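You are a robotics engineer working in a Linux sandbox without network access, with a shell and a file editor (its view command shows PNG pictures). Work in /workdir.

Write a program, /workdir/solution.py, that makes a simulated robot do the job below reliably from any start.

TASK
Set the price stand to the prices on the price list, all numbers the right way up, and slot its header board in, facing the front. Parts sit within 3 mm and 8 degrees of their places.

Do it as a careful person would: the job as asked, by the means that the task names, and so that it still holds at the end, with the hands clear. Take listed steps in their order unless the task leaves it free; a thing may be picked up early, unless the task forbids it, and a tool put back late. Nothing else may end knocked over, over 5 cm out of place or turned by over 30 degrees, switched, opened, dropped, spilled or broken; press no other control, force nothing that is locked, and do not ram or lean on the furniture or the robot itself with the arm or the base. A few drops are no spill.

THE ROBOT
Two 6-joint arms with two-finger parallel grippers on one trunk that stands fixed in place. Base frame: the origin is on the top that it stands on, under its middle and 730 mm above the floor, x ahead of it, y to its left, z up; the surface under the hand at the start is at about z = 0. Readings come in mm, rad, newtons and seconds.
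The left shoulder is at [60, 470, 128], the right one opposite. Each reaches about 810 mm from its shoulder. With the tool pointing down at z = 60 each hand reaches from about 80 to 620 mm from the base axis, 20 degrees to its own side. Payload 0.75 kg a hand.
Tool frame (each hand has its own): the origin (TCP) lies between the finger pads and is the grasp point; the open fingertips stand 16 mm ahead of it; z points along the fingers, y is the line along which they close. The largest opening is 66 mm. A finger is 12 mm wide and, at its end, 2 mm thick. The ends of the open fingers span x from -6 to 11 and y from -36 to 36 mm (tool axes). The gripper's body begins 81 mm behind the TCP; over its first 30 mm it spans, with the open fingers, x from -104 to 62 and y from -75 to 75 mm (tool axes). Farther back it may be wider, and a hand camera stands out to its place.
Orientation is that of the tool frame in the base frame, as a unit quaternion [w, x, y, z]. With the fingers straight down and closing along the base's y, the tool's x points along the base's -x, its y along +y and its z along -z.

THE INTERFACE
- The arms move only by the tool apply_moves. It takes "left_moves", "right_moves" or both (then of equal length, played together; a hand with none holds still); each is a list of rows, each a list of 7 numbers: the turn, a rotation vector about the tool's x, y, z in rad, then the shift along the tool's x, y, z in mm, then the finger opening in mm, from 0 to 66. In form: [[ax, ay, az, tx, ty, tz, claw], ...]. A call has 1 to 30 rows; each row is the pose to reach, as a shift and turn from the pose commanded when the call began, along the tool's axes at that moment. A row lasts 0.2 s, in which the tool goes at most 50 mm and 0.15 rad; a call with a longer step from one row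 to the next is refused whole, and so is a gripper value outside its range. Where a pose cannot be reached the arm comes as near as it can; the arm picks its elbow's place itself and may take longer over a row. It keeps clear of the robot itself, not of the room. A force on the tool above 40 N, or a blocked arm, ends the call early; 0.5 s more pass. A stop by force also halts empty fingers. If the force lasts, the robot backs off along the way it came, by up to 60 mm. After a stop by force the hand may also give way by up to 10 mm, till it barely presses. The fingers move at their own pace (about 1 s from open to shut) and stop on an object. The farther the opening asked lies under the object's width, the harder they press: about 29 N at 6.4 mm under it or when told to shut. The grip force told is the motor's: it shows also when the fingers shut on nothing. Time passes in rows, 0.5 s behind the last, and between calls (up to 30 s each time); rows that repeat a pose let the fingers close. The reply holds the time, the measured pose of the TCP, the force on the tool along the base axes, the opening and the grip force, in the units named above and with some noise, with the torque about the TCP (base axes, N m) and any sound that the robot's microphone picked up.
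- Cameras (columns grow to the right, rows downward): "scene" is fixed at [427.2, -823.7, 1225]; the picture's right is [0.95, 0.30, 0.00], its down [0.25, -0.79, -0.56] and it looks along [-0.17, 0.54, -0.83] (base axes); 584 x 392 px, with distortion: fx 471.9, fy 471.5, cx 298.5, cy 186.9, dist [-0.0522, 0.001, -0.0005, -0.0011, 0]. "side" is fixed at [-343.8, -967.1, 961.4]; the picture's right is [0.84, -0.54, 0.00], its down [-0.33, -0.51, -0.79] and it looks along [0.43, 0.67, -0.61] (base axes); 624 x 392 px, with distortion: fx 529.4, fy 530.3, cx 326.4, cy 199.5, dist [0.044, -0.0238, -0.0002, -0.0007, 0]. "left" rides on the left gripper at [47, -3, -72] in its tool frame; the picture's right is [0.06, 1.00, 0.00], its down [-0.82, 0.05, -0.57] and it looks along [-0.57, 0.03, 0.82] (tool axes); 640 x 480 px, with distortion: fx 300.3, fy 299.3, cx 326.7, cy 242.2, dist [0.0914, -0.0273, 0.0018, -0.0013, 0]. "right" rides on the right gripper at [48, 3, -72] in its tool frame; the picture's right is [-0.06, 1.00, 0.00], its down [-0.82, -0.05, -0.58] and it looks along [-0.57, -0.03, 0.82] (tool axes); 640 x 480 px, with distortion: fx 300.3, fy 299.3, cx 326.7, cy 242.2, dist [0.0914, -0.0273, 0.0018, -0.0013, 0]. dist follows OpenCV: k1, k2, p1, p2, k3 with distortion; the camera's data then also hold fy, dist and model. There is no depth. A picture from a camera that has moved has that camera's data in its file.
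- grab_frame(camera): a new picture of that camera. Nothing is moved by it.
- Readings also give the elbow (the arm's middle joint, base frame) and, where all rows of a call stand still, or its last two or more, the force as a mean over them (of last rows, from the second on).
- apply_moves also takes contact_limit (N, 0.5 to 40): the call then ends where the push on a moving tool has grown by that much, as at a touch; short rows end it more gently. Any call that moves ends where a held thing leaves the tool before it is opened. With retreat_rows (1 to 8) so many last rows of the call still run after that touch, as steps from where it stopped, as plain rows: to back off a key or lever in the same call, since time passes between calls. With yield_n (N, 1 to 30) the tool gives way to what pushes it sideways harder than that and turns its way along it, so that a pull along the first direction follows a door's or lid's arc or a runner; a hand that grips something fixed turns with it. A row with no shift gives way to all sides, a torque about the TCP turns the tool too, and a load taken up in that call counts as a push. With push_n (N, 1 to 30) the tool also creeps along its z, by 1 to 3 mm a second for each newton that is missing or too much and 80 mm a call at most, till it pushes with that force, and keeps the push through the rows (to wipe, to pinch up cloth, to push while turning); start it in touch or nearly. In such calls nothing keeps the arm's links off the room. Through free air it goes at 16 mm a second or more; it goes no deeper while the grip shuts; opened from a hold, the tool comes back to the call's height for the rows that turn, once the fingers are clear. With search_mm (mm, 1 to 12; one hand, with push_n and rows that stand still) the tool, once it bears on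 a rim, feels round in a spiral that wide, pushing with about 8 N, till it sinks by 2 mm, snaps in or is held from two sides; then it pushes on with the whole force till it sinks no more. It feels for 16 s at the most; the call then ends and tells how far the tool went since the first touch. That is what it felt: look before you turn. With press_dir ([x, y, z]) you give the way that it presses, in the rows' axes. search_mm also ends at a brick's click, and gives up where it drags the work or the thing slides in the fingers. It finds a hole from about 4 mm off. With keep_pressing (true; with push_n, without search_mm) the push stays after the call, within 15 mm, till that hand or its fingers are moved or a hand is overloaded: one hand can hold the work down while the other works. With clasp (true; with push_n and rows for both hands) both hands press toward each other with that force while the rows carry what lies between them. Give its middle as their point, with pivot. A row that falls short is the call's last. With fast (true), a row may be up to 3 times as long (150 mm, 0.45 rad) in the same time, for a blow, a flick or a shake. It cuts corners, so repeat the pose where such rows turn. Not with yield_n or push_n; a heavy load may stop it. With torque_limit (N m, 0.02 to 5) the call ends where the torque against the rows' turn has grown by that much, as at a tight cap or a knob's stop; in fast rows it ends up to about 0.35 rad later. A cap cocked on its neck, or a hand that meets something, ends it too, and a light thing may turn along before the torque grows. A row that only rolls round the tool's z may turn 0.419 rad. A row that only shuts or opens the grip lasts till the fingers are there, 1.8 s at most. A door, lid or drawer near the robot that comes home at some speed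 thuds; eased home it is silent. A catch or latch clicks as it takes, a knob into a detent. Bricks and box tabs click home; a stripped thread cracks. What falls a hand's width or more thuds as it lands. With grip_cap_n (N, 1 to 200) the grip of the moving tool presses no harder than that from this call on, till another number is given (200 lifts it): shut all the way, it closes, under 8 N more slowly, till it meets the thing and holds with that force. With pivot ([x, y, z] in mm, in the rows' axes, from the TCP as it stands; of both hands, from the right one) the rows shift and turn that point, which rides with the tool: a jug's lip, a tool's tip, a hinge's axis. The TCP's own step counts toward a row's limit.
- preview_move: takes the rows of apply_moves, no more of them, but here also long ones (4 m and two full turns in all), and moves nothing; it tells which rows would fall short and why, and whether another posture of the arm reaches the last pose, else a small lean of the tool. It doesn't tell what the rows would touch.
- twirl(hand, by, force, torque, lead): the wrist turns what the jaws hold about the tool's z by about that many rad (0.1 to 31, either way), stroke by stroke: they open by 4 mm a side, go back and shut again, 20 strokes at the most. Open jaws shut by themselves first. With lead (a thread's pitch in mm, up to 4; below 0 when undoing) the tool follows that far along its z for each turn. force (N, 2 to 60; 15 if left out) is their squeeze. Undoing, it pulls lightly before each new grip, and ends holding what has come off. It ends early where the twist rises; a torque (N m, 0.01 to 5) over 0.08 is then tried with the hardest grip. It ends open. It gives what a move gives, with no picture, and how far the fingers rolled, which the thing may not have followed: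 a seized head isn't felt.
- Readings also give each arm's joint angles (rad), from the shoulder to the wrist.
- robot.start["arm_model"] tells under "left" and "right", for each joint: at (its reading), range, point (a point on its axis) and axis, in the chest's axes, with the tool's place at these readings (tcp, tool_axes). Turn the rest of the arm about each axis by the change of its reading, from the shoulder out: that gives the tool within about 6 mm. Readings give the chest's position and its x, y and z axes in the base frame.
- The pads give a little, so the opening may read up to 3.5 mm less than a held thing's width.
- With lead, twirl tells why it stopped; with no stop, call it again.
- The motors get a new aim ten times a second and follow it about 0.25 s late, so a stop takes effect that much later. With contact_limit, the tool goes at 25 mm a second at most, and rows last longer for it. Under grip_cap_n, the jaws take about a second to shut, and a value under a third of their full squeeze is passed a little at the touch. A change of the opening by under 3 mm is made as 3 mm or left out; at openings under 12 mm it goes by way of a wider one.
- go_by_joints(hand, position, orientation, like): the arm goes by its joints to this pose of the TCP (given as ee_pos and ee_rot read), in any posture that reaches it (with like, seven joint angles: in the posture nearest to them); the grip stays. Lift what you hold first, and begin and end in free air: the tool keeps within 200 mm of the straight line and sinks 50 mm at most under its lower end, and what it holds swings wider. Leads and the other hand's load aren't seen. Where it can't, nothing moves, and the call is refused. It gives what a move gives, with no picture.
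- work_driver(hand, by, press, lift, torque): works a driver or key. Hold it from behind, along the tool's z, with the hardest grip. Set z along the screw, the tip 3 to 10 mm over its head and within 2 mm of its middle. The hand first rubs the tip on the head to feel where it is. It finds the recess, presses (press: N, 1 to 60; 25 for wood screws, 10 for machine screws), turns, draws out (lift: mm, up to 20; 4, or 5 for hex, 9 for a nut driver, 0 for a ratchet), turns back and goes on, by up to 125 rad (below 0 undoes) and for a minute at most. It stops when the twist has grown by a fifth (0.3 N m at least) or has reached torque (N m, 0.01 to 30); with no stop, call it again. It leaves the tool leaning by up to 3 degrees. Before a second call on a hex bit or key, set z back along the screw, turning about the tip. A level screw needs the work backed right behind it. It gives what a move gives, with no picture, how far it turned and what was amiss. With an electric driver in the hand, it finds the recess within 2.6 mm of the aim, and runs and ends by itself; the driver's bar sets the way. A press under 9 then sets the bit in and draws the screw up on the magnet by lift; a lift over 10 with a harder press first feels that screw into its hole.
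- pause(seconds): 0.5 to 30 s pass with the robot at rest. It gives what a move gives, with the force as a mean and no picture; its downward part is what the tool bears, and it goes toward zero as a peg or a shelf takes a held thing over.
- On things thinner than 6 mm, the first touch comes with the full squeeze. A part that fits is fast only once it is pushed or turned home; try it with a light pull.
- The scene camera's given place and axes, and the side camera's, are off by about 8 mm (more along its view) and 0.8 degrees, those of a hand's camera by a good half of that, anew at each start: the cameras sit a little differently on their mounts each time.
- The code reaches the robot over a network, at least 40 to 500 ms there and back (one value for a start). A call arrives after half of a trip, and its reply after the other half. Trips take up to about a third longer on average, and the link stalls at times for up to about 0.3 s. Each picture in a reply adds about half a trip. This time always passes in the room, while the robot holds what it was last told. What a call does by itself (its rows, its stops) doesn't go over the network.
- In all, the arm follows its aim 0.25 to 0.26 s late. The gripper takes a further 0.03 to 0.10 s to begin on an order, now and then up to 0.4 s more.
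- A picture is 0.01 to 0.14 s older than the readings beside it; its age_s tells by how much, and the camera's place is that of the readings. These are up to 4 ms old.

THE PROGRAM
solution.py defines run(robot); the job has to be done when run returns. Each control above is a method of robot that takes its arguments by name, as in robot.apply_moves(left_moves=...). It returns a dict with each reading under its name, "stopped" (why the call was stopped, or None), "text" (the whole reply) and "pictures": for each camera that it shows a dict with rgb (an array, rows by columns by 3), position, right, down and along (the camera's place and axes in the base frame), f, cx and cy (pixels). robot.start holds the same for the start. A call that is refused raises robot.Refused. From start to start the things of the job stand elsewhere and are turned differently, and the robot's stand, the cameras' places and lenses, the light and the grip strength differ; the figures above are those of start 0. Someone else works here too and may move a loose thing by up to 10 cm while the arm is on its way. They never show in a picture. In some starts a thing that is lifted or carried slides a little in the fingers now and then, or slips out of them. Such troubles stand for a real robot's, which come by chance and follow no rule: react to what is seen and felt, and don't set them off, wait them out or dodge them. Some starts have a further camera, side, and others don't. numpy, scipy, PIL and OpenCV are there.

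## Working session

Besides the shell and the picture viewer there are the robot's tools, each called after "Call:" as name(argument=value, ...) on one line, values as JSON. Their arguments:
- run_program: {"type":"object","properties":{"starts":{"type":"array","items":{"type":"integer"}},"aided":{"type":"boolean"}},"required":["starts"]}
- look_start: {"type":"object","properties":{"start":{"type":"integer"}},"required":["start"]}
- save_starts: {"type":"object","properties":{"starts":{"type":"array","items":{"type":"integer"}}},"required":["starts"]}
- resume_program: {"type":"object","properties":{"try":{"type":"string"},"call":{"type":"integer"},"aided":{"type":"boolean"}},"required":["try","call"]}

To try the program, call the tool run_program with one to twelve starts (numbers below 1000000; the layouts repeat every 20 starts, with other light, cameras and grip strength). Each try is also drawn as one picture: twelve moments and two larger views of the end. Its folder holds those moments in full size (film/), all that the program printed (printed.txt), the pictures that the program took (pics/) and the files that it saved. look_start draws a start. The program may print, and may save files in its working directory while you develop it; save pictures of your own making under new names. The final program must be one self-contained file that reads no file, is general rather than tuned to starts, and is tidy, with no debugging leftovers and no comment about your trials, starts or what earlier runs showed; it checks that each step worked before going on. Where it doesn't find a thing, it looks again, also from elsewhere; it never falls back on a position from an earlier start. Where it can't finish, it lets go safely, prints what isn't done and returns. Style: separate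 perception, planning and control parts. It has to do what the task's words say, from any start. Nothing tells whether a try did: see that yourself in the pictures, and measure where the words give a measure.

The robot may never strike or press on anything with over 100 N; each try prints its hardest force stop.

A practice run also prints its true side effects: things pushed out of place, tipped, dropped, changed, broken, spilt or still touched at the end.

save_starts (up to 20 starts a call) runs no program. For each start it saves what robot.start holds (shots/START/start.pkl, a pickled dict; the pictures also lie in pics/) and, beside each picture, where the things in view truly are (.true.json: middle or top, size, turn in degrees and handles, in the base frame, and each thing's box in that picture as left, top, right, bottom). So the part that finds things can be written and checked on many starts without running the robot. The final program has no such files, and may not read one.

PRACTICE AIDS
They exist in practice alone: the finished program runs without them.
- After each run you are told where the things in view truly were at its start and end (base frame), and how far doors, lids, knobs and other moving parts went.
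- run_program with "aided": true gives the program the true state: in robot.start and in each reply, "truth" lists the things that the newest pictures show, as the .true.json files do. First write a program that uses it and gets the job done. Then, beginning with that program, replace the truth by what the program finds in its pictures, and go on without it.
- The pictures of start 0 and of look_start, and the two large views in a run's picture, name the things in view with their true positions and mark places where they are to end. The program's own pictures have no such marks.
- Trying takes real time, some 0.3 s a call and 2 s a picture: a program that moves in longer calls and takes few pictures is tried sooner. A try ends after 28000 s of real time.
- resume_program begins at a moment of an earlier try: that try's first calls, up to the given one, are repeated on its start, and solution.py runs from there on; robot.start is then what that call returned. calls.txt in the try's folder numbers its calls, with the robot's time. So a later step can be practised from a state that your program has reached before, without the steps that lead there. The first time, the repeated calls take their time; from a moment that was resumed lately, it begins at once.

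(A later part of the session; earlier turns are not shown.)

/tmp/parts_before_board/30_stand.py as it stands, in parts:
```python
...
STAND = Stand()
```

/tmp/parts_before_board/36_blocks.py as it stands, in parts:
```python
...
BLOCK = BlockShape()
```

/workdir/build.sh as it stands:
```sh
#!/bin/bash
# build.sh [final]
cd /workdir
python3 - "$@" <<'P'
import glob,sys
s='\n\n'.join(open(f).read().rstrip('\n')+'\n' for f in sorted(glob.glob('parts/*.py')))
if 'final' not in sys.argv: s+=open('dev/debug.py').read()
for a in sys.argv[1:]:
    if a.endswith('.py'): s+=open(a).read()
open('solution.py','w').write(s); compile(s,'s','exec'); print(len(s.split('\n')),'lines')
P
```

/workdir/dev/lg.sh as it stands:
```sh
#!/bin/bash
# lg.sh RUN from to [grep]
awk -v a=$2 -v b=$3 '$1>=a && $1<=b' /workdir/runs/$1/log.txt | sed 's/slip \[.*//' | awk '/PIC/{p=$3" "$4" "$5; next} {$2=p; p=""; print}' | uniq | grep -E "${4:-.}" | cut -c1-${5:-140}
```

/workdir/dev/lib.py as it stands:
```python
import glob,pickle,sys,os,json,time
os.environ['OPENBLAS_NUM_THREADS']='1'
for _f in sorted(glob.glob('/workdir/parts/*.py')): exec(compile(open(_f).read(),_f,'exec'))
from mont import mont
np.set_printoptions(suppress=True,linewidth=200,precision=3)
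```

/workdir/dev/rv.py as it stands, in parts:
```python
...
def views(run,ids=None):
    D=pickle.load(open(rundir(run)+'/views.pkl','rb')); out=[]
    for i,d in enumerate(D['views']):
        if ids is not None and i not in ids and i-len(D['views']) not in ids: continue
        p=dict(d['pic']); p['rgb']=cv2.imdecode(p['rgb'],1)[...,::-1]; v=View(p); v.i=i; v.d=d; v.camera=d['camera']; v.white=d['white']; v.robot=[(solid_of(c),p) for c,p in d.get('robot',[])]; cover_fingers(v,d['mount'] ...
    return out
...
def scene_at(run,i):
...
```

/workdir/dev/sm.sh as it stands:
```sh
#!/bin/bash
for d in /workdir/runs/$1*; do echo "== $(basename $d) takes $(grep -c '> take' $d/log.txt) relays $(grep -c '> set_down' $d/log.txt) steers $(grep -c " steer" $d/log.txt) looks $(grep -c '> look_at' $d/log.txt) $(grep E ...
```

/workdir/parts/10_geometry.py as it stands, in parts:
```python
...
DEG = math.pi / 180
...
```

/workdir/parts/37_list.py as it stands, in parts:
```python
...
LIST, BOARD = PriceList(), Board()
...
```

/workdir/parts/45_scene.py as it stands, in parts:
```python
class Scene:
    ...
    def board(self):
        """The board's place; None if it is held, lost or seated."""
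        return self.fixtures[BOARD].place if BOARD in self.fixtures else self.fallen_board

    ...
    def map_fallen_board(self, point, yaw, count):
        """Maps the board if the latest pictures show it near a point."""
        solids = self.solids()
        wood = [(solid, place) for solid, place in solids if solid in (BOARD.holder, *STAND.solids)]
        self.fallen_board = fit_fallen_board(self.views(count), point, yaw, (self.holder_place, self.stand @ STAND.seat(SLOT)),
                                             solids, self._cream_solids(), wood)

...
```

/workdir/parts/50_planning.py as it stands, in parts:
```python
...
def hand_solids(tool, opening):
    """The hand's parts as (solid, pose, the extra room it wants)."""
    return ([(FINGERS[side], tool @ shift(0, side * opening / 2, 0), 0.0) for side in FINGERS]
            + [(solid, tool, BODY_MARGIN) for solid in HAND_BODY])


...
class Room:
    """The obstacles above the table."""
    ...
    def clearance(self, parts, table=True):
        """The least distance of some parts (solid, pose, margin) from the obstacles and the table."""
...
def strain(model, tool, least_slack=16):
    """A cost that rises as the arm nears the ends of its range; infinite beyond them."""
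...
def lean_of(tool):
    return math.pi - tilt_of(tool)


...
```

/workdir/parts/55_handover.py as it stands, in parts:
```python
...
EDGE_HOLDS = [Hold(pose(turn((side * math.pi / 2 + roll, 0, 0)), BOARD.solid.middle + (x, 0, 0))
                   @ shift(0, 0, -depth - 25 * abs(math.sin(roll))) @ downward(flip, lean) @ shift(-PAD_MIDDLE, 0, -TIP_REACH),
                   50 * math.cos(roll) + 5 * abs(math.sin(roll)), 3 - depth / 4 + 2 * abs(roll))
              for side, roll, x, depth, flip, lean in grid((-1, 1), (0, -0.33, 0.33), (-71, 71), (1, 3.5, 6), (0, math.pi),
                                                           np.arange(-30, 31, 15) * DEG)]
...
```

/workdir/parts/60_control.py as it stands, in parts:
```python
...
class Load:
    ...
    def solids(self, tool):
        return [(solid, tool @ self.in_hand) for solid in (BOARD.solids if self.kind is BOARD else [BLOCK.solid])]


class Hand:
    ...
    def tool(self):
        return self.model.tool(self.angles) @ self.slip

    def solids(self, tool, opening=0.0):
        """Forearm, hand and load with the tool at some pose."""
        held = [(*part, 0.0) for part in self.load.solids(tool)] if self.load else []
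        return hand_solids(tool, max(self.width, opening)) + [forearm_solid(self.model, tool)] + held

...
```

```bash
cd /workdir/dev; cat > t48.py <<'P'
from rv import *
from collections import Counter
for run,pt,y in (('024_start511',(401,-216,45),-1.78),('024_start513',(435,-202,45),-1.53),('024_start515',(401,-98,45),-1.56)):
    V=views(run,[-1,-2,-3,-4]); S,M,d=scene_at(run,V[-1].i); S.views=lambda c:V; S.map_fallen_board(np.array(pt,float),y,4)
    room=Room(S.solids([BOARD])); M=S.world.models; R=[]
    for h in EDGE_HOLDS:
        t=S.board@h.tool
        if lean_of(t)<1.1 and min(strain(m,t,6) for m in M)<9:
            P=hand_solids(t,h.width+7); R.append((room.clearance(P),room.clearance(P,False),min(strain(m,t,6) for m in M),lean_of(t)/DEG,*h.tool[:3,3],*h.tool[:3,2]))
    print(run,len(R)); print(np.array(sorted(R,reverse=True)[:4]))
P
python3 t48.py; grep -n "TIP_REACH\b" ../parts/25_hand.py | head -2
```

```text
024_start511 130
[[ -3.327  -2.06    0.052  16.118 -72.823  -6.599  34.74    0.259   0.914   0.313]
 [ -3.327  -1.669   0.071  16.118 -77.459  -5.423  35.142   0.259   0.914   0.313]
 [ -5.122   2.032   0.     29.084  77.459 -13.834  37.     -0.259   0.966  -0.   ]
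 [ -5.122  -2.726   0.     29.084  72.823 -15.076  37.     -0.259   0.966  -0.   ]]
024_start513 113
[[ -5.218  -5.218   0.09    3.754 -68.6    -6.527  34.764   0.      0.946   0.324]
 [ -5.239  -5.239   0.122   3.754 -73.4    -6.527  34.764  -0.      0.946   0.324]
 [ -6.324  -6.324   0.085   3.754 -68.6    -4.162  35.575   0.      0.946   0.324]
 [ -6.344  -6.344   0.116   3.754 -73.4    -4.162  35.575  -0.      0.946   0.324]]
024_start515 150
[[ -3.551  -3.551   0.     29.854 -60.922  11.656  37.     -0.5    -0.866  -0.   ]
 [ -3.863  -3.585   0.001  29.854 -60.922   9.156  37.     -0.5    -0.866  -0.   ]
 [ -4.241  -4.241   0.     29.854 -65.078  14.056  37.     -0.5    -0.866  -0.   ]
 [ -4.356  -4.356   0.     29.854 -65.078  11.556  37.     -0.5    -0.866  -0.   ]]
5:TIP_REACH = 16.0
13:    return np.array([(-24.2, 6.1, -44), (-2.55, 0, TIP_REACH), (7.3, 0, TIP_REACH), (7.3, 2.15, TIP_REACH),
```

```bash
cd /workdir/dev; cat > t48.py <<'P'
from rv import *
def nm(s): return 'block' if s is BLOCK.solid else 'stand' if s in STAND.solids else 'holder' if s is BOARD.holder else 'list' if s is LIST.solid else 'board' if s is BOARD.solid else 'body'
for run,pt,y in (('024_start511',(401,-216,45),-1.78),('024_start513',(435,-202,45),-1.53),('024_start515',(401,-98,45),-1.56)):
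    V=views(run,[-1,-2,-3,-4]); S,M,d=scene_at(run,V[-1].i); S.views=lambda c:V; S.map_fallen_board(np.array(pt,float),y,4)
    room=Room(S.solids([BOARD])); M=S.world.models; R=[]
    for h in EDGE_HOLDS:
        t=S.board@h.tool
        if lean_of(t)<1.1 and min(strain(m,t,6) for m in M)<9:
            P=hand_solids(t,h.width+7); R.append((round(room.clearance(P),1),h.tool[:3,3].round().tolist(),h.tool[:3,2].round(2).tolist(),[(k,nm(s),round(c,1)) for k,p in enumerate(P) for s,w in room.solids if (c:=float(Room([(s,w)],()).clearance([p],False)))<1]))
    print(run,len(R))
    for sg in (-1,1):
        for r in sorted([r for r in R if r[1][0]*sg>0],reverse=True)[:2]: print(r)
P
python3 t48.py
```

```text
024_start511 130
(np.float64(-3.3), [-73.0, -7.0, 35.0], [0.26, 0.91, 0.31], [(2, 'list', -2.1)])
(np.float64(-3.3), [-77.0, -5.0, 35.0], [0.26, 0.91, 0.31], [(2, 'list', -1.7)])
(np.float64(-5.1), [77.0, -14.0, 37.0], [-0.26, 0.97, -0.0], [])
(np.float64(-5.1), [73.0, -15.0, 37.0], [-0.26, 0.97, -0.0], [(4, 'list', -2.7)])
024_start513 113
(np.float64(-5.2), [-69.0, -7.0, 35.0], [0.0, 0.95, 0.32], [(2, 'list', -5.2)])
(np.float64(-5.2), [-73.0, -7.0, 35.0], [-0.0, 0.95, 0.32], [(2, 'list', -5.2)])
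(np.float64(-6.9), [73.0, -4.0, 36.0], [0.0, 0.95, 0.32], [(0, 'holder', -6.9), (2, 'list', -5.7)])
(np.float64(-6.9), [69.0, -4.0, 36.0], [-0.0, 0.95, 0.32], [(1, 'holder', -6.9), (2, 'list', -5.7)])
024_start515 150
(np.float64(-3.6), [-61.0, 12.0, 37.0], [-0.5, -0.87, -0.0], [(0, 'stand', -2.5), (0, 'stand', -3.6), (0, 'stand', -3.6), (0, 'stand', -3.6), (0, 'stand', -3.6)])
(np.float64(-3.9), [-61.0, 9.0, 37.0], [-0.5, -0.87, -0.0], [(0, 'stand', -2.6), (0, 'stand', -3.6), (0, 'stand', -3.6), (0, 'stand', -3.6), (0, 'stand', -3.6)])
(np.float64(-4.5), [73.0, 10.0, 37.0], [0.0, -1.0, -0.0], [(0, 'block', -4.5), (0, 'block', -3.2)])
(np.float64(-4.5), [69.0, 10.0, 37.0], [-0.0, -1.0, -0.0], [(1, 'block', -4.5), (1, 'block', -3.2)])
```

```bash
cd /workdir && ./build.sh
```

```text
2889 lines
```

Call:
run_program(starts=[600,601,602,604,608,609,610,611])

```text
start 600: the program ran to its end; ended at 739 s after 350 calls; force stops 0; side effects: none; picture: runs/025_start600/film.png
truly, at the start (base frame, mm): price stand middle [329.0, -97.0, 28.0], turned -78.0 degrees; number two block middle [184.0, -419.0, 16.0], turned -116.0 degrees; number seven block middle [298.0, -343.0, 16.0], turned 0.0 degrees; number zero block middle [335.0, -399.0, 16.0], turned -75.0 degrees; number three block middle [402.0, 139.0, 16.0], turned -47.0 degrees; number two block middle [151.0, -19.0, 16.0], turned 171.0 degrees; number zero block middle [130.0, -197.0, 16.0], turned 35.0 degrees; number eight block middle [393.0, 73.0, 16.0], turned -100.0 degrees; number six block middle [281.0, 70.0, 16.0], turned 38.0 degrees; number zero block middle [109.0, 132.0, 16.0], turned 12.0 degrees; number one block middle [170.0, -329.0, 16.0], turned 18.0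 degrees; number zero block middle [455.0, 97.0, 16.0], turned -162.0 degrees; number eight block middle [223.0, -277.0, 16.0], turned -74.0 degrees; number zero block middle [362.0, -324.0, 16.0], turned -123.0 degrees; header board middle [449.0, -383.0, 39.0], turned -95.0 degrees; white bonbon middle [300.0, -511.0, 14.0], turned -81.0 degrees
truly, at the end (base frame, mm): price stand middle [329.0, -98.0, 28.0], turned -78.0 degrees; number two block middle [302.0, -144.0, 34.0], turned -77.0 degrees; number seven block middle [255.0, -154.0, 25.0], turned -78.0 degrees; number zero block middle [402.0, -154.0, 52.0], turned -77.0 degrees; number three block middle [295.0, -114.0, 34.0], turned -78.0 degrees; number two block middle [248.0, -124.0, 25.0], turned -78.0 degrees; number zero block middle [389.0, -93.0, 52.0], turned -77.0 degrees; number eight block middle [342.0, -104.0, 43.0], turned -77.0 degrees; number six block middle [348.0, -134.0, 43.0], turned -78.0 degrees; number zero block middle [308.0, -174.0, 34.0], turned -77.0 degrees; number one block middle [382.0, -63.0, 52.0], turned -78.0 degrees; number zero block middle [355.0, -164.0, 43.0], turned -78.0 degrees; number eight block middle [396.0, -123.0, 52.0], turned -78.0 degrees; number zero block middle [261.0, -184.0, 25.0], turned -78.0 degrees; header board middle [423.0, -77.0, 75.0], turned -78.0 degrees; white bonbon middle [300.0, -511.0, 14.0], turned -81.0 degrees

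start 601: the program ran to its end; ended at 703 s after 303 calls; force stops 0; side effects: none; picture: runs/025_start601/film.png
truly, at the start (base frame, mm): price stand middle [355.0, 11.0, 28.0], turned 175.0 degrees; number two block middle [185.0, -182.0, 16.0], turned -98.0 degrees; number seven block middle [274.0, -226.0, 16.0], turned 22.0 degrees; number zero block middle [241.0, -291.0, 16.0], turned -69.0 degrees; number three block middle [158.0, 222.0, 16.0], turned -68.0 degrees; number two block middle [153.0, 86.0, 16.0], turned -161.0 degrees; number zero block middle [199.0, -104.0, 16.0], turned 11.0 degrees; number eight block middle [363.0, 169.0, 16.0], turned -91.0 degrees; number six block middle [202.0, 157.0, 16.0], turned -23.0 degrees; number zero block middle [324.0, 285.0, 16.0], turned -31.0 degrees; number one block middle [225.0, -159.0, 16.0], turned -3.0 degrees; number zero block middle [439.0, 235.0, 16.0], turned -166.0 degrees; number eight block middle [293.0, -159.0, 16.0], turned -124.0 degrees; number zero block middle [330.0, -260.0, 16.0], turned -57.0 degrees; header board middle [433.0, -233.0, 39.0], turned -79.0 degrees; number four block middle [285.0, 225.0, 16.0], turned -2.0 degrees
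truly, at the end (base frame, mm): price stand middle [355.0, 11.0, 28.0], turned 175.0 degrees; number two block middle [319.0, 51.0, 34.0], turned 176.0 degrees; number seven block middle [322.0, 99.0, 25.0], turned 176.0 degrees; number zero block middle [284.0, 6.0, 43.0], turned 176.0 degrees; number three block middle [350.0, 49.0, 34.0], turned 177.0 degrees; number two block middle [353.0, 97.0, 25.0], turned 176.0 degrees; number zero block middle [292.0, 101.0, 25.0], turned 176.0 degrees; number eight block middle [311.0, -45.0, 52.0], turned 175.0 degrees; number six block middle [315.0, 3.0, 43.0], turned 176.0 degrees; number zero block middle [342.0, -47.0, 52.0], turned 175.0 degrees; number one block middle [373.0, -50.0, 52.0], turned 176.0 degrees; number zero block middle [280.0, -42.0, 52.0], turned 176.0 degrees; number eight block middle [346.0, 1.0, 43.0], turned 175.0 degrees; number zero block middle [288.0, 53.0, 34.0], turned 175.0 degrees; header board middle [347.0, -84.0, 75.0], turned 175.0 degrees; white bonbon middle [300.0, -411.0, 14.0], turned -81.0 degrees

start 602: the program ran to its end; ended at 670 s after 274 calls; force stops 0; side effects: none; picture: runs/025_start602/film.png
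truly, at the start (base frame, mm): price stand middle [275.0, -7.0, 28.0], turned -80.0 degrees; number two block middle [126.0, -278.0, 16.0], turned -97.0 degrees; number seven block middle [357.0, -275.0, 16.0], turned -11.0 degrees; number zero block middle [401.0, -325.0, 16.0], turned -96.0 degrees; number three block middle [402.0, 243.0, 16.0], turned -46.0 degrees; number two block middle [269.0, 158.0, 16.0], turned -175.0 degrees; number zero block middle [230.0, -175.0, 16.0], turned -9.0 degrees; number eight block middle [337.0, 175.0, 16.0], turned -86.0 degrees; number six block middle [178.0, 163.0, 16.0], turned 26.0 degrees; number zero block middle [175.0, 271.0, 16.0], turned -9.0 degrees; number one block middle [146.0, -208.0, 16.0], turned -38.0 degrees; number zero block middle [400.0, 150.0, 16.0], turned 172.0 degrees; number eight block middle [298.0, -209.0, 16.0], turned -123.0 degrees; number zero block middle [243.0, -248.0, 16.0], turned -99.0 degrees; header board middle [529.0, -222.0, 39.0], turned -58.0 degrees; price list middle [560.0, 95.0, 133.0], turned -95.0 degrees
truly, at the end (base frame, mm): price stand middle [275.0, -7.0, 28.0], turned -80.0 degrees; number two block middle [193.0, -30.0, 25.0], turned -79.0 degrees; number seven block middle [199.0, -61.0, 25.0], turned -79.0 degrees; number zero block middle [346.0, -65.0, 52.0], turned -80.0 degrees; number three block middle [240.0, -21.0, 34.0], turned -80.0 degrees; number two block middle [246.0, -52.0, 34.0], turned -80.0 degrees; number zero block middle [251.0, -83.0, 34.0], turned -79.0 degrees; number eight block middle [341.0, -35.0, 52.0], turned -80.0 degrees; number six block middle [293.0, -44.0, 43.0], turned -80.0 degrees; number zero block middle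 [299.0, -74.0, 43.0], turned -80.0 degrees; number one block middle [329.0, 26.0, 52.0], turned -80.0 degrees; number zero block middle [335.0, -5.0, 52.0], turned -80.0 degrees; number eight block middle [288.0, -13.0, 43.0], turned -80.0 degrees; number zero block middle [204.0, -92.0, 25.0], turned -79.0 degrees; header board middle [370.0, 11.0, 75.0], turned -79.0 degrees; white bonbon middle [300.0, -411.0, 14.0], turned -81.0 degrees

start 604: the program ran to its end; ended at 804 s after 364 calls; force stops 0; side effects: none; picture: runs/025_start604/film.png
truly, at the start (base frame, mm): price stand middle [349.0, 39.0, 28.0], turned 8.0 degrees; number two block middle [176.0, -118.0, 16.0], turned -51.0 degrees; number seven block middle [197.0, -70.0, 16.0], turned 10.0 degrees; number zero block middle [272.0, -181.0, 16.0], turned -94.0 degrees; number three block middle [340.0, 355.0, 16.0], turned -66.0 degrees; number two block middle [296.0, 235.0, 16.0], turned -175.0 degrees; number zero block middle [153.0, -46.0, 16.0], turned 19.0 degrees; number eight block middle [395.0, 197.0, 16.0], turned -105.0 degrees; number six block middle [199.0, 131.0, 16.0], turned 14.0 degrees; number zero block middle [117.0, 329.0, 16.0], turned 26.0 degrees; number one block middle [135.0, -174.0, 16.0], turned 12.0 degrees; number zero block middle [406.0, 292.0, 16.0], turned -150.0 degrees; number eight block middle [266.0, -131.0, 16.0], turned -84.0 degrees; number zero block middle [340.0, -215.0, 16.0], turned -103.0 degrees; header board middle [424.0, -207.0, 39.0], turned -81.0 degrees; number nine block middle [345.0, -115.0, 16.0], turned -89.0 degrees
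truly, at the end (base frame, mm): price stand middle [349.0, 39.0, 28.0], turned 8.0 degrees; number two block middle [368.0, -44.0, 25.0], turned 8.0 degrees; number seven block middle [399.0, -40.0, 25.0], turned 8.0 degrees; number zero block middle [430.0, -36.0, 25.0], turned 7.0 degrees; number three block middle [362.0, 3.0, 34.0], turned 8.0 degrees; number two block middle [392.0, 7.0, 34.0], turned 8.0 degrees; number zero block middle [349.0, 98.0, 52.0], turned 7.0 degrees; number eight block middle [380.0, 102.0, 52.0], turned 7.0 degrees; number six block middle [386.0, 55.0, 43.0], turned 8.0 degrees; number zero block middle [411.0, 106.0, 52.0], turned 8.0 degrees; number one block middle [318.0, 94.0, 52.0], turned 8.0 degrees; number zero block middle [423.0, 12.0, 34.0], turned 8.0 degrees; number eight block middle [356.0, 50.0, 43.0], turned 8.0 degrees; number zero block middle [417.0, 58.0, 43.0], turned 8.0 degrees; header board middle [337.0, 134.0, 75.0], turned 8.0 degrees; white bonbon middle [300.0, -417.0, 14.0], turned -89.0 degrees

start 608: the program ran to its end; ended at 691 s after 304 calls; force stops 0; side effects: none; picture: runs/025_start608/film.png
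truly, at the start (base frame, mm): price stand middle [332.0, -87.0, 28.0], turned -93.0 degrees; number two block middle [281.0, -429.0, 16.0], turned -122.0 degrees; number seven block middle [154.0, -237.0, 16.0], turned -21.0 degrees; number zero block middle [411.0, -257.0, 16.0], turned -89.0 degrees; number three block middle [354.0, 194.0, 16.0], turned -113.0 degrees; number two block middle [276.0, 71.0, 16.0], turned 144.0 degrees; number zero block middle [135.0, -126.0, 16.0], turned -8.0 degrees; number eight block middle [395.0, 73.0, 16.0], turned -104.0 degrees; number six block middle [352.0, 66.0, 16.0], turned 17.0 degrees; number zero block middle [287.0, 179.0, 16.0], turned -24.0 degrees; number one block middle [274.0, -374.0, 16.0], turned -18.0 degrees; number zero block middle [418.0, 140.0, 16.0], turned -176.0 degrees; number eight block middle [280.0, -250.0, 16.0], turned -104.0 degrees; number zero block middle [270.0, -308.0, 16.0], turned -112.0 degrees; header board middle [427.0, -365.0, 39.0], turned -86.0 degrees; number four block middle [285.0, 125.0, 16.0], turned -2.0 degrees
truly, at the end (base frame, mm): price stand middle [332.0, -87.0, 28.0], turned -93.0 degrees; number two block middle [293.0, -124.0, 34.0], turned -93.0 degrees; number seven block middle [244.0, -122.0, 25.0], turned -94.0 degrees; number zero block middle [338.0, -158.0, 43.0], turned -93.0 degrees; number three block middle [294.0, -94.0, 34.0], turned -93.0 degrees; number two block middle [246.0, -91.0, 25.0], turned -93.0 degrees; number zero block middle [387.0, -161.0, 52.0], turned -93.0 degrees; number eight block middle [342.0, -96.0, 43.0], turned -94.0 degrees; number six block middle [341.0, -127.0, 43.0], turned -93.0 degrees; number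 zero block middle [243.0, -152.0, 25.0], turned -94.0 degrees; number one block middle [392.0, -68.0, 52.0], turned -93.0 degrees; number zero block middle [291.0, -155.0, 34.0], turned -93.0 degrees; number eight block middle [389.0, -130.0, 52.0], turned -94.0 degrees; number zero block middle [390.0, -99.0, 52.0], turned -93.0 degrees; header board middle [428.0, -93.0, 75.0], turned -93.0 degrees; white bonbon middle [300.0, -511.0, 14.0], turned -81.0 degrees

start 609: the program ran to its end; ended at 584 s after 275 calls; force stops 0; side effects: none; picture: runs/025_start609/film.png
truly, at the start (base frame, mm): price stand middle [324.0, -1.0, 28.0], turned -72.0 degrees; number two block middle [140.0, -242.0, 16.0], turned -104.0 degrees; number seven block middle [269.0, -217.0, 16.0], turned 6.0 degrees; number zero block middle [339.0, -290.0, 16.0], turned -89.0 degrees; number three block middle [393.0, 201.0, 16.0], turned -68.0 degrees; number two block middle [298.0, 174.0, 16.0], turned 176.0 degrees; number zero block middle [88.0, -47.0, 16.0], turned 1.0 degrees; number eight block middle [349.0, 183.0, 16.0], turned -91.0 degrees; number six block middle [128.0, 97.0, 16.0], turned 20.0 degrees; number zero block middle [285.0, 323.0, 16.0], turned -28.0 degrees; number one block middle [128.0, -127.0, 16.0], turned -5.0 degrees; number zero block middle [324.0, 272.0, 16.0], turned 150.0 degrees; number eight block middle [250.0, -172.0, 16.0], turned -88.0 degrees; number zero block middle [345.0, -205.0, 16.0], turned -100.0 degrees; header board middle [413.0, -273.0, 39.0], turned -83.0 degrees; number nine block middle [345.0, -165.0, 16.0], turned -89.0 degrees
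truly, at the end (base frame, mm): price stand middle [324.0, -1.0, 28.0], turned -72.0 degrees; number two block middle [245.0, -35.0, 25.0], turned -72.0 degrees; number seven block middle [255.0, -64.0, 25.0], turned -72.0 degrees; number zero block middle [401.0, -50.0, 52.0], turned -72.0 degrees; number three block middle [291.0, -20.0, 34.0], turned -72.0 degrees; number two block middle [300.0, -50.0, 34.0], turned -73.0 degrees; number zero block middle [382.0, 9.0, 52.0], turned -72.0 degrees; number eight block middle [391.0, -21.0, 52.0], turned -72.0 degrees; number six block middle [346.0, -35.0, 43.0], turned -72.0 degrees; number zero block middle [355.0, -64.0, 43.0], turned -72.0 degrees; number one block middle [373.0, 38.0, 52.0], turned -73.0 degrees; number zero block middle [310.0, -79.0, 34.0], turned -71.0 degrees; number eight block middle [337.0, -6.0, 43.0], turned -72.0 degrees; number zero block middle [264.0, -94.0, 25.0], turned -72.0 degrees; header board middle [415.0, 28.0, 75.0], turned -73.0 degrees; white bonbon middle [300.0, -411.0, 14.0], turned -81.0 degrees

start 610: the program ran to its end; ended at 698 s after 300 calls; force stops 0; side effects: none; picture: runs/025_start610/film.png
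truly, at the start (base frame, mm): price stand middle [315.0, -9.0, 28.0], turned -7.0 degrees; number two block middle [279.0, -344.0, 16.0], turned -106.0 degrees; number seven block middle [166.0, -197.0, 16.0], turned 2.0 degrees; number zero block middle [161.0, -255.0, 16.0], turned -91.0 degrees; number three block middle [401.0, 290.0, 16.0], turned -90.0 degrees; number two block middle [153.0, 109.0, 16.0], turned 145.0 degrees; number zero block middle [147.0, -90.0, 16.0], turned -29.0 degrees; number eight block middle [376.0, 180.0, 16.0], turned -71.0 degrees; number six block middle [175.0, 172.0, 16.0], turned 28.0 degrees; number zero block middle [107.0, 230.0, 16.0], turned -6.0 degrees; number one block middle [220.0, -178.0, 16.0], turned 23.0 degrees; number zero block middle [285.0, 153.0, 16.0], turned -179.0 degrees; number eight block middle [290.0, -186.0, 16.0], turned -128.0 degrees; number zero block middle [447.0, -167.0, 16.0], turned -126.0 degrees; header board middle [436.0, -282.0, 39.0], turned -86.0 degrees; number four block middle [285.0, 225.0, 16.0], turned -2.0 degrees
truly, at the end (base frame, mm): price stand middle [315.0, -9.0, 28.0], turned -7.0 degrees; number two block middle [349.0, -51.0, 34.0], turned -7.0 degrees; number seven block middle [343.0, -99.0, 25.0], turned -7.0 degrees; number zero block middle [330.0, 49.0, 52.0], turned -7.0 degrees; number three block middle [318.0, -47.0, 34.0], turned -7.0 degrees; number two block middle [313.0, -95.0, 25.0], turned -7.0 degrees; number zero block middle [392.0, 41.0, 52.0], turned -7.0 degrees; number eight block middle [324.0, 1.0, 43.0], turned -7.0 degrees; number six block middle [355.0, -3.0, 43.0], turned -7.0 degrees; number zero block middle [380.0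, -54.0, 34.0], turned -7.0 degrees; number one block middle [300.0, 53.0, 52.0], turned -7.0 degrees; number zero block middle [386.0, -7.0, 43.0], turned -8.0 degrees; number eight block middle [362.0, 45.0, 52.0], turned -7.0 degrees; number zero block middle [374.0, -102.0, 25.0], turned -7.0 degrees; header board middle [328.0, 86.0, 75.0], turned -7.0 degrees; white bonbon middle [300.0, -411.0, 14.0], turned -81.0 degrees

start 611: the program ran to its end; ended at 698 s after 321 calls; force stops 0; side effects: none; picture: runs/025_start611/film.png
truly, at the start (base frame, mm): price stand middle [343.0, 14.0, 28.0], turned 177.0 degrees; number two block middle [114.0, -214.0, 16.0], turned -84.0 degrees; number seven block middle [179.0, -185.0, 16.0], turned 47.0 degrees; number zero block middle [176.0, -259.0, 16.0], turned -96.0 degrees; number three block middle [418.0, 298.0, 16.0], turned -83.0 degrees; number two block middle [269.0, 173.0, 16.0], turned 159.0 degrees; number zero block middle [162.0, -70.0, 16.0], turned -28.0 degrees; number eight block middle [422.0, 191.0, 16.0], turned -70.0 degrees; number six block middle [144.0, 132.0, 16.0], turned 41.0 degrees; number zero block middle [136.0, 265.0, 16.0], turned 35.0 degrees; number one block middle [98.0, -129.0, 16.0], turned -29.0 degrees; number zero block middle [314.0, 166.0, 16.0], turned 161.0 degrees; number eight block middle [233.0, -192.0, 16.0], turned -100.0 degrees; number zero block middle [262.0, -146.0, 16.0], turned -119.0 degrees; header board middle [418.0, -251.0, 39.0], turned -82.0 degrees; header holder middle [418.0, -251.0, 9.0], turned -82.0 degrees
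truly, at the end (base frame, mm): price stand middle [343.0, 14.0, 28.0], turned 177.0 degrees; number two block middle [340.0, 100.0, 25.0], turned 177.0 degrees; number seven block middle [309.0, 101.0, 25.0], turned 177.0 degrees; number zero block middle [278.0, 103.0, 25.0], turned 177.0 degrees; number three block middle [337.0, 51.0, 34.0], turned 177.0 degrees; number two block middle [306.0, 53.0, 34.0], turned 177.0 degrees; number zero block middle [275.0, 55.0, 34.0], turned 177.0 degrees; number eight block middle [301.0, -43.0, 52.0], turned 177.0 degrees; number six block middle [304.0, 5.0, 43.0], turned 177.0 degrees; number zero block middle [270.0, -41.0, 52.0], turned 177.0 degrees; number one block middle [363.0, -46.0, 52.0], turned 177.0 degrees; number zero block middle [332.0, -45.0, 52.0], turned 177.0 degrees; number eight block middle [334.0, 3.0, 43.0], turned 177.0 degrees; number zero block middle [273.0, 7.0, 43.0], turned 177.0 degrees; header board middle [338.0, -81.0, 75.0], turned 177.0 degrees; white bonbon middle [300.0, -411.0, 14.0], turned -81.0 degrees
```

```bash
cd /workdir; dev/sm.sh 025 150 8; ls runs/025_start600; cat runs/025_start600/printed.txt | head
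```

```text
== 025_start600 takes 16 relays 2 steers 115 looks 2 350  738.8 END cpu 68.22
== 025_start601 takes 15 relays 1 steers 73 looks 5 303  702.4 END cpu 63.02
== 025_start602 takes 14 relays 0 steers 73 looks 2 274  670.2 END cpu 63.77
== 025_start604 takes 18 relays 7 steers 89 looks 3 364  803.5 END cpu 79.18
      1  72  165.7   !!! Setback there is no clear way
      3  72  165.7     !!! Setback there is no clear way
== 025_start608 takes 16 relays 1 steers 79 looks 3 304  690.8 END cpu 66.23
      1 125  293.2   !!! Setback the block has gone
== 025_start609 takes 14 relays 0 steers 70 looks 3 275  584.0 END cpu 65.10
== 025_start610 takes 14 relays 0 steers 71 looks 3 300  697.9 END cpu 74.09
== 025_start611 takes 16 relays 2 steers 76 looks 3 321  697.8 END cpu 66.30
calls.pkl
calls.txt
film
film.png
log.txt
pics
printed.txt
solution.py
views.pkl
```

View /workdir/runs/025_start604/film.png

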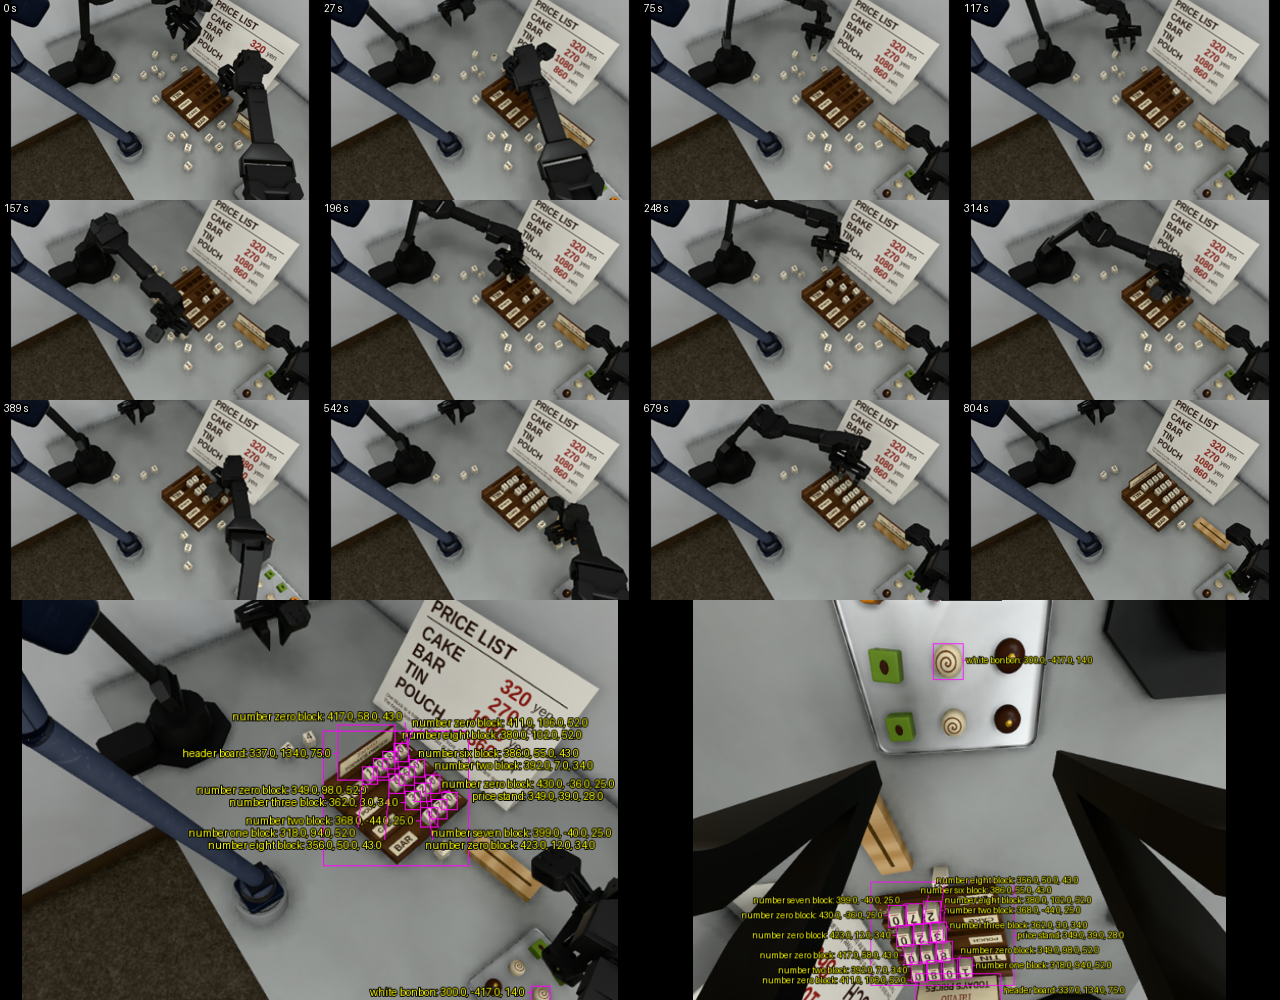

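```bash
cd /workdir/dev && ./lg.sh 025_start604 56 84 . 190 | grep -v "block track" | head -50; ./lg.sh 025_start608 121 132 . 170 | grep -v "block track"| head -24; grep -E "feel_down|> insert" ../runs/025_start600/log.txt | cut -c1-110 | awk '{print $1,$3,$4,$5,$6,$7}' | paste - - - 
```

```text
57  . follow l P(360.3,2.8,84.5 yaw7.3 tilt172.3) err [0.2, -0.4, -1.7] 0.32 F [2.0, -2.0, 4.0] w 20.90
58 PIC 16 left sees price stand 9 0
58  < measure_load left = True P(-1.0,-0.0,30.0 yaw-0.1 tilt173.5)
59  . follow l P(360.2,2.8,70.4 yaw7.8 tilt173.6) err [0.3, 0.3, -2.5] 0.12 F [-4.0, 4.0, 1.0] w 20.90
60  . steer l P(360.2,2.7,60.4 yaw7.8 tilt173.6) err [0.1, -0.0, 0.1] 0.73 F [1.0, 0.0, 3.0] w 20.90
61  . steer l P(360.2,2.7,50.4 yaw7.8 tilt173.6) err [0.1, -0.2, -1.0] 0.59 F [0.0, -1.0, 3.0] w 20.90
61  < feel_down P(360.2,2.7,50.4 yaw7.8 tilt173.6) [2.50 4] = True
62  . steer l P(360.3,2.5,47.4 yaw8.4 tilt173.8) err [0.2, -0.2, 0.1] 0.23 F [0.0, -1.0, 3.0] w 20.90
62  < feel_down P(360.3,2.5,47.4 yaw8.4 tilt173.8) [2.50] = True
64  . follow l P(360.1,2.6,92.5 yaw8.3 tilt173.7) err [-0.0, 0.1, -2.4] 0.20 F [1.0, -1.0, -5.0] w 29.00
65 PIC 17 left sees price stand 9 7 0
65  < insert = None cpu1.3
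65  < block_in_hole [1 2] = True
65  < choose = [<0 P(153.3,-47.0,-0.0 yaw19.2 tilt0.0)> [3 0] T(G(L P(-2.4,0.0,29.0 yaw-0.0 tilt180.0) o42.0 c0.05) o29.0 c0.42 via None)] cpu2.1
65  > take <0 P(153.3,-47.0,-0.0 yaw19.2 tilt0.0)> G(L P(-2.4,0.0,29.0 yaw-0.0 tilt180.0) o42.0 c0.05)
66  . follow l P(151.0,-47.8,73.0 yaw19.2 tilt180.0) err [-1.5, 0.3, -0.2] 0.43 F [-2.0, 15.0, -1.0] w 41.90
67 PIC 18 left sees 7 0 2
68  . follow l P(150.9,-47.9,58.9 yaw19.4 tilt179.9) err [-1.2, -0.7, -0.8] 0.14 F [-0.0, -1.0, 3.0] w 41.90
69  . steer l P(150.9,-47.9,48.9 yaw19.4 tilt179.9) err [0.1, 0.4, -0.4] 0.25 F [-2.0, -3.0, 3.0] w 41.90
70  . steer l P(150.9,-47.9,28.9 yaw19.4 tilt179.9) err [0.0, 0.5, -0.7] 0.50 F [1.0, 0.0, 3.0] w 41.90
72  . follow l P(151.0,-47.4,52.8 yaw19.9 tilt179.6) err [0.3, -0.1, -1.7] 0.13 F [1.0, -1.0, -6.0] w 20.90
72  < take = None
72  > insert left [3 0]
72  !!! Setback there is no clear way
72  > put_aside left
72  > set_down left P(184.0,0.0,0.0 yaw19.4 tilt0.0)
72  !!! Setback there is no clear way
72  > set_down left P(184.0,32.0,0.0 yaw19.4 tilt0.0)
72  !!! Setback there is no clear way
72  > set_down left P(184.0,64.0,0.0 yaw19.4 tilt0.0)
72  !!! Setback there is no clear way
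72  > set_down left P(152.0,0.0,0.0 yaw79.4 tilt0.0)
73  . follow l P(151.9,-2.2,67.9 yaw79.9 tilt179.8) err [-0.1, -0.8, -0.9] 0.27 F [2.0, -13.0, -2.0] w 20.90
74 PIC 19 left sees price stand
74  < measure_load left = True P(2.3,0.3,27.6 yaw-0.2 tilt179.4)
75  . follow l P(151.7,-2.3,34.6 yaw79.2 tilt179.4) err [0.3, -0.3, -0.4] 0.18 F [0.0, -1.0, 4.0] w 20.90
76  . steer l P(151.6,-2.3,27.1 yaw79.2 tilt179.4) err [0.3, -0.2, 0.5] 0.17 F [1.0, -4.0, 8.0] w 20.90
78  . follow l P(152.6,-2.5,72.6 yaw79.3 tilt179.3) err [-0.6, 0.3, -2.0] 0.25 F [1.0, 1.0, -6.0] w 33.80
79 PIC 20 left sees price stand 0
79  < set_down = None
79  < put_aside = None
79  < choose = [<0 P(152.1,-0.3,-0.0 yaw79.5 tilt0.0)> [3 2] T(G(L P(-2.4,0.0,29.0 yaw-0.0 tilt180.0) o42.0 c0.04) o29.0 c0.41 via None)] cpu2.1
79  > take <0 P(152.1,-0.3,-0.0 yaw79.5 tilt0.0)> G(L P(-2.4,0.0,29.0 yaw-0.0 tilt180.0) o42.0 c0.04)
80  . follow l P(151.7,-2.7,73.0 yaw79.5 tilt180.0) err [1.0, -0.1, -1.0] 0.23 F [3.0, -10.0, -2.0] w 41.90
81 PIC 21 left sees price stand 0 2
82  . follow l P(151.7,-2.8,58.9 yaw79.5 tilt179.9) err [0.1, -0.1, -1.0] 0.20 F [1.0, -0.0, 4.0] w 41.90
83  . steer l P(151.7,-2.8,48.9 yaw79.5 tilt179.9) err [0.2, -0.3, -0.9] 0.18 F [0.0, 2.0, 3.0] w 41.90
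84  . steer l P(151.7,-2.8,28.9 yaw79.5 tilt179.9) err [-0.1, 0.4, 0.7] 0.15 F [1.0, -1.0, 4.0] w 41.90
121 PIC 26 right sees price stand 0 9
121  < insert = None cpu1.4
121  < block_in_hole [3 2] = True
121  < choose = [<0 P(134.2,-124.6,-0.0 yaw-8.1 tilt0.0)> [3 0] T(G(R P(-2.4,0.0,29.0 yaw-0.0 tilt180.0) o42.0 c0.04) o29.0 c0.41 via None)] cpu1.5
121  > take <0 P(134.2,-124.6,-0.0 yaw-8.1 tilt0.0)> G(R P(-2.4,0.0,29.0 yaw-0.0 tilt180.0) o42.0 c0.04)
124  . follow r P(131.8,-124.3,73.0 yaw-8.1 tilt180.0) err [0.5, -0.8, 0.1] 0.42 F [2.0, 1.0, 4.0] w 41.80
125 PIC 27 right sees
125  !!! Setback the block has gone
125  > search [132.3, -125.1, 14.0] function 5
125  > look_at [132.3, -125.1, 14.0] [-0.0, -0.0, -1.0] 250
126  . follow r P(109.4,-127.1,178.9 yaw-0.0 tilt170.0) err [0.5, -1.4, 1.0] 0.24 F [2.0, -1.0, -5.0] w 65.80
127 PIC 28 right sees 7 0
127  < look_at = True
127  < search = True
127  < choose = [<0 P(98.4,-203.4,0.0 yaw-9.7 tilt0.0)> [3 0] T(G(R P(2.4,0.0,29.0 yaw180.0 tilt180.0) o42.0 c0.04) o29.0 c0.41 via None)] cpu1.5
127  > take <0 P(98.4,-203.4,0.0 yaw-9.7 tilt0.0)> G(R P(2.4,0.0,29.0 yaw180.0 tilt180.0) o42.0 c0.04)
129  . follow r P(100.8,-203.8,73.0 yaw170.3 tilt180.0) err [-0.7, 1.1, 0.7] 0.34 F [0.0, 1.0, 4.0] w 41.80
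130 PIC 29 right sees price stand 0 7 8 9
131  . follow r P(100.5,-204.0,58.9 yaw169.7 tilt179.9) err [-0.0, -0.5, 0.1] 0.30 F [-0.0, 1.0, 3.0] w 41.80
132  . steer r P(100.5,-204.0,48.9 yaw169.7 tilt179.9) err [0.2, 1.0, -0.5] 0.24 F [1.0, 1.0, 4.0] w 41.80
37 > insert left [1 2]	54 < feel_down P(292.7,-111.7,46.5 yaw102.2 tilt156.6)	72 < feel_down P(293.0,-113.1,45.9 yaw103.7 tilt155.3)
88 < feel_down P(292.7,-111.9,46.5 yaw102.7 tilt156.5)	89 < feel_down P(292.2,-111.6,43.5 yaw102.7 tilt157.8)	99 > insert left [2 2]
105 < feel_down P(339.5,-102.5,57.4 yaw102.8 tilt149.1)	106 < feel_down P(339.4,-101.7,54.4 yaw103.0 tilt150.0)	118 > insert right [3 2]
123 < feel_down P(385.6,-92.8,66.1 yaw-78.1 tilt179.4)	124 < feel_down P(385.2,-93.1,63.1 yaw-78.0 tilt179.3)	134 > insert right [3 0]
139 < feel_down P(398.3,-153.9,66.3 yaw-78.2 tilt179.2)	140 < feel_down P(398.0,-154.4,63.3 yaw-77.7 tilt179.1)	150 > insert right [3 1]
155 < feel_down P(392.0,-125.1,66.6 yaw-78.2 tilt178.9)	156 < feel_down P(392.6,-124.2,63.6 yaw-78.2 tilt178.8)	166 > insert right [3 3]
171 < feel_down P(380.2,-68.1,66.9 yaw101.6 tilt179.4)	172 < feel_down P(379.9,-67.4,63.9 yaw101.9 tilt179.0)	183 > insert right [0 1]
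188 < feel_down P(250.5,-153.3,39.8 yaw-77.9 tilt179.0)	189 < feel_down P(250.3,-153.7,36.8 yaw-77.9 tilt178.7)	199 > insert right [0 2]
204 < feel_down P(244.5,-124.8,39.3 yaw-78.0 tilt178.7)	205 < feel_down P(244.8,-124.2,36.3 yaw-78.2 tilt178.9)	215 > insert right [0 0]
220 < feel_down P(257.0,-183.2,39.1 yaw-77.9 tilt179.2)	221 < feel_down P(256.7,-183.6,36.1 yaw-78.1 tilt178.9)	231 > insert right [2 1]
236 < feel_down P(344.4,-132.3,56.4 yaw-78.2 tilt173.5)	237 < feel_down P(344.6,-132.4,53.4 yaw-78.5 tilt173.8)	247 > insert right [1 0]
252 < feel_down P(305.2,-177.1,47.6 yaw-167.9 tilt164.9)	253 < feel_down P(304.9,-176.6,44.6 yaw-167.8 tilt164.7)	280 > insert right [2 0]
286 < feel_down P(351.0,-164.7,58.3 yaw-78.0 tilt179.1)	287 < feel_down P(350.9,-165.0,55.3 yaw-78.0 tilt179.0)	311 > insert right [1 1]
316 < feel_down P(297.7,-145.3,47.9 yaw-77.5 tilt179.1)	317 < feel_down P(297.8,-145.0,44.9 yaw-77.3 tilt179.0)	331 > insert right  
341 < feel_down P(422.1,-88.9,99.0 yaw101.8 tilt170.3)	342 < feel_down P(422.1,-87.6,92.0 yaw101.6 tilt170.4)	
```

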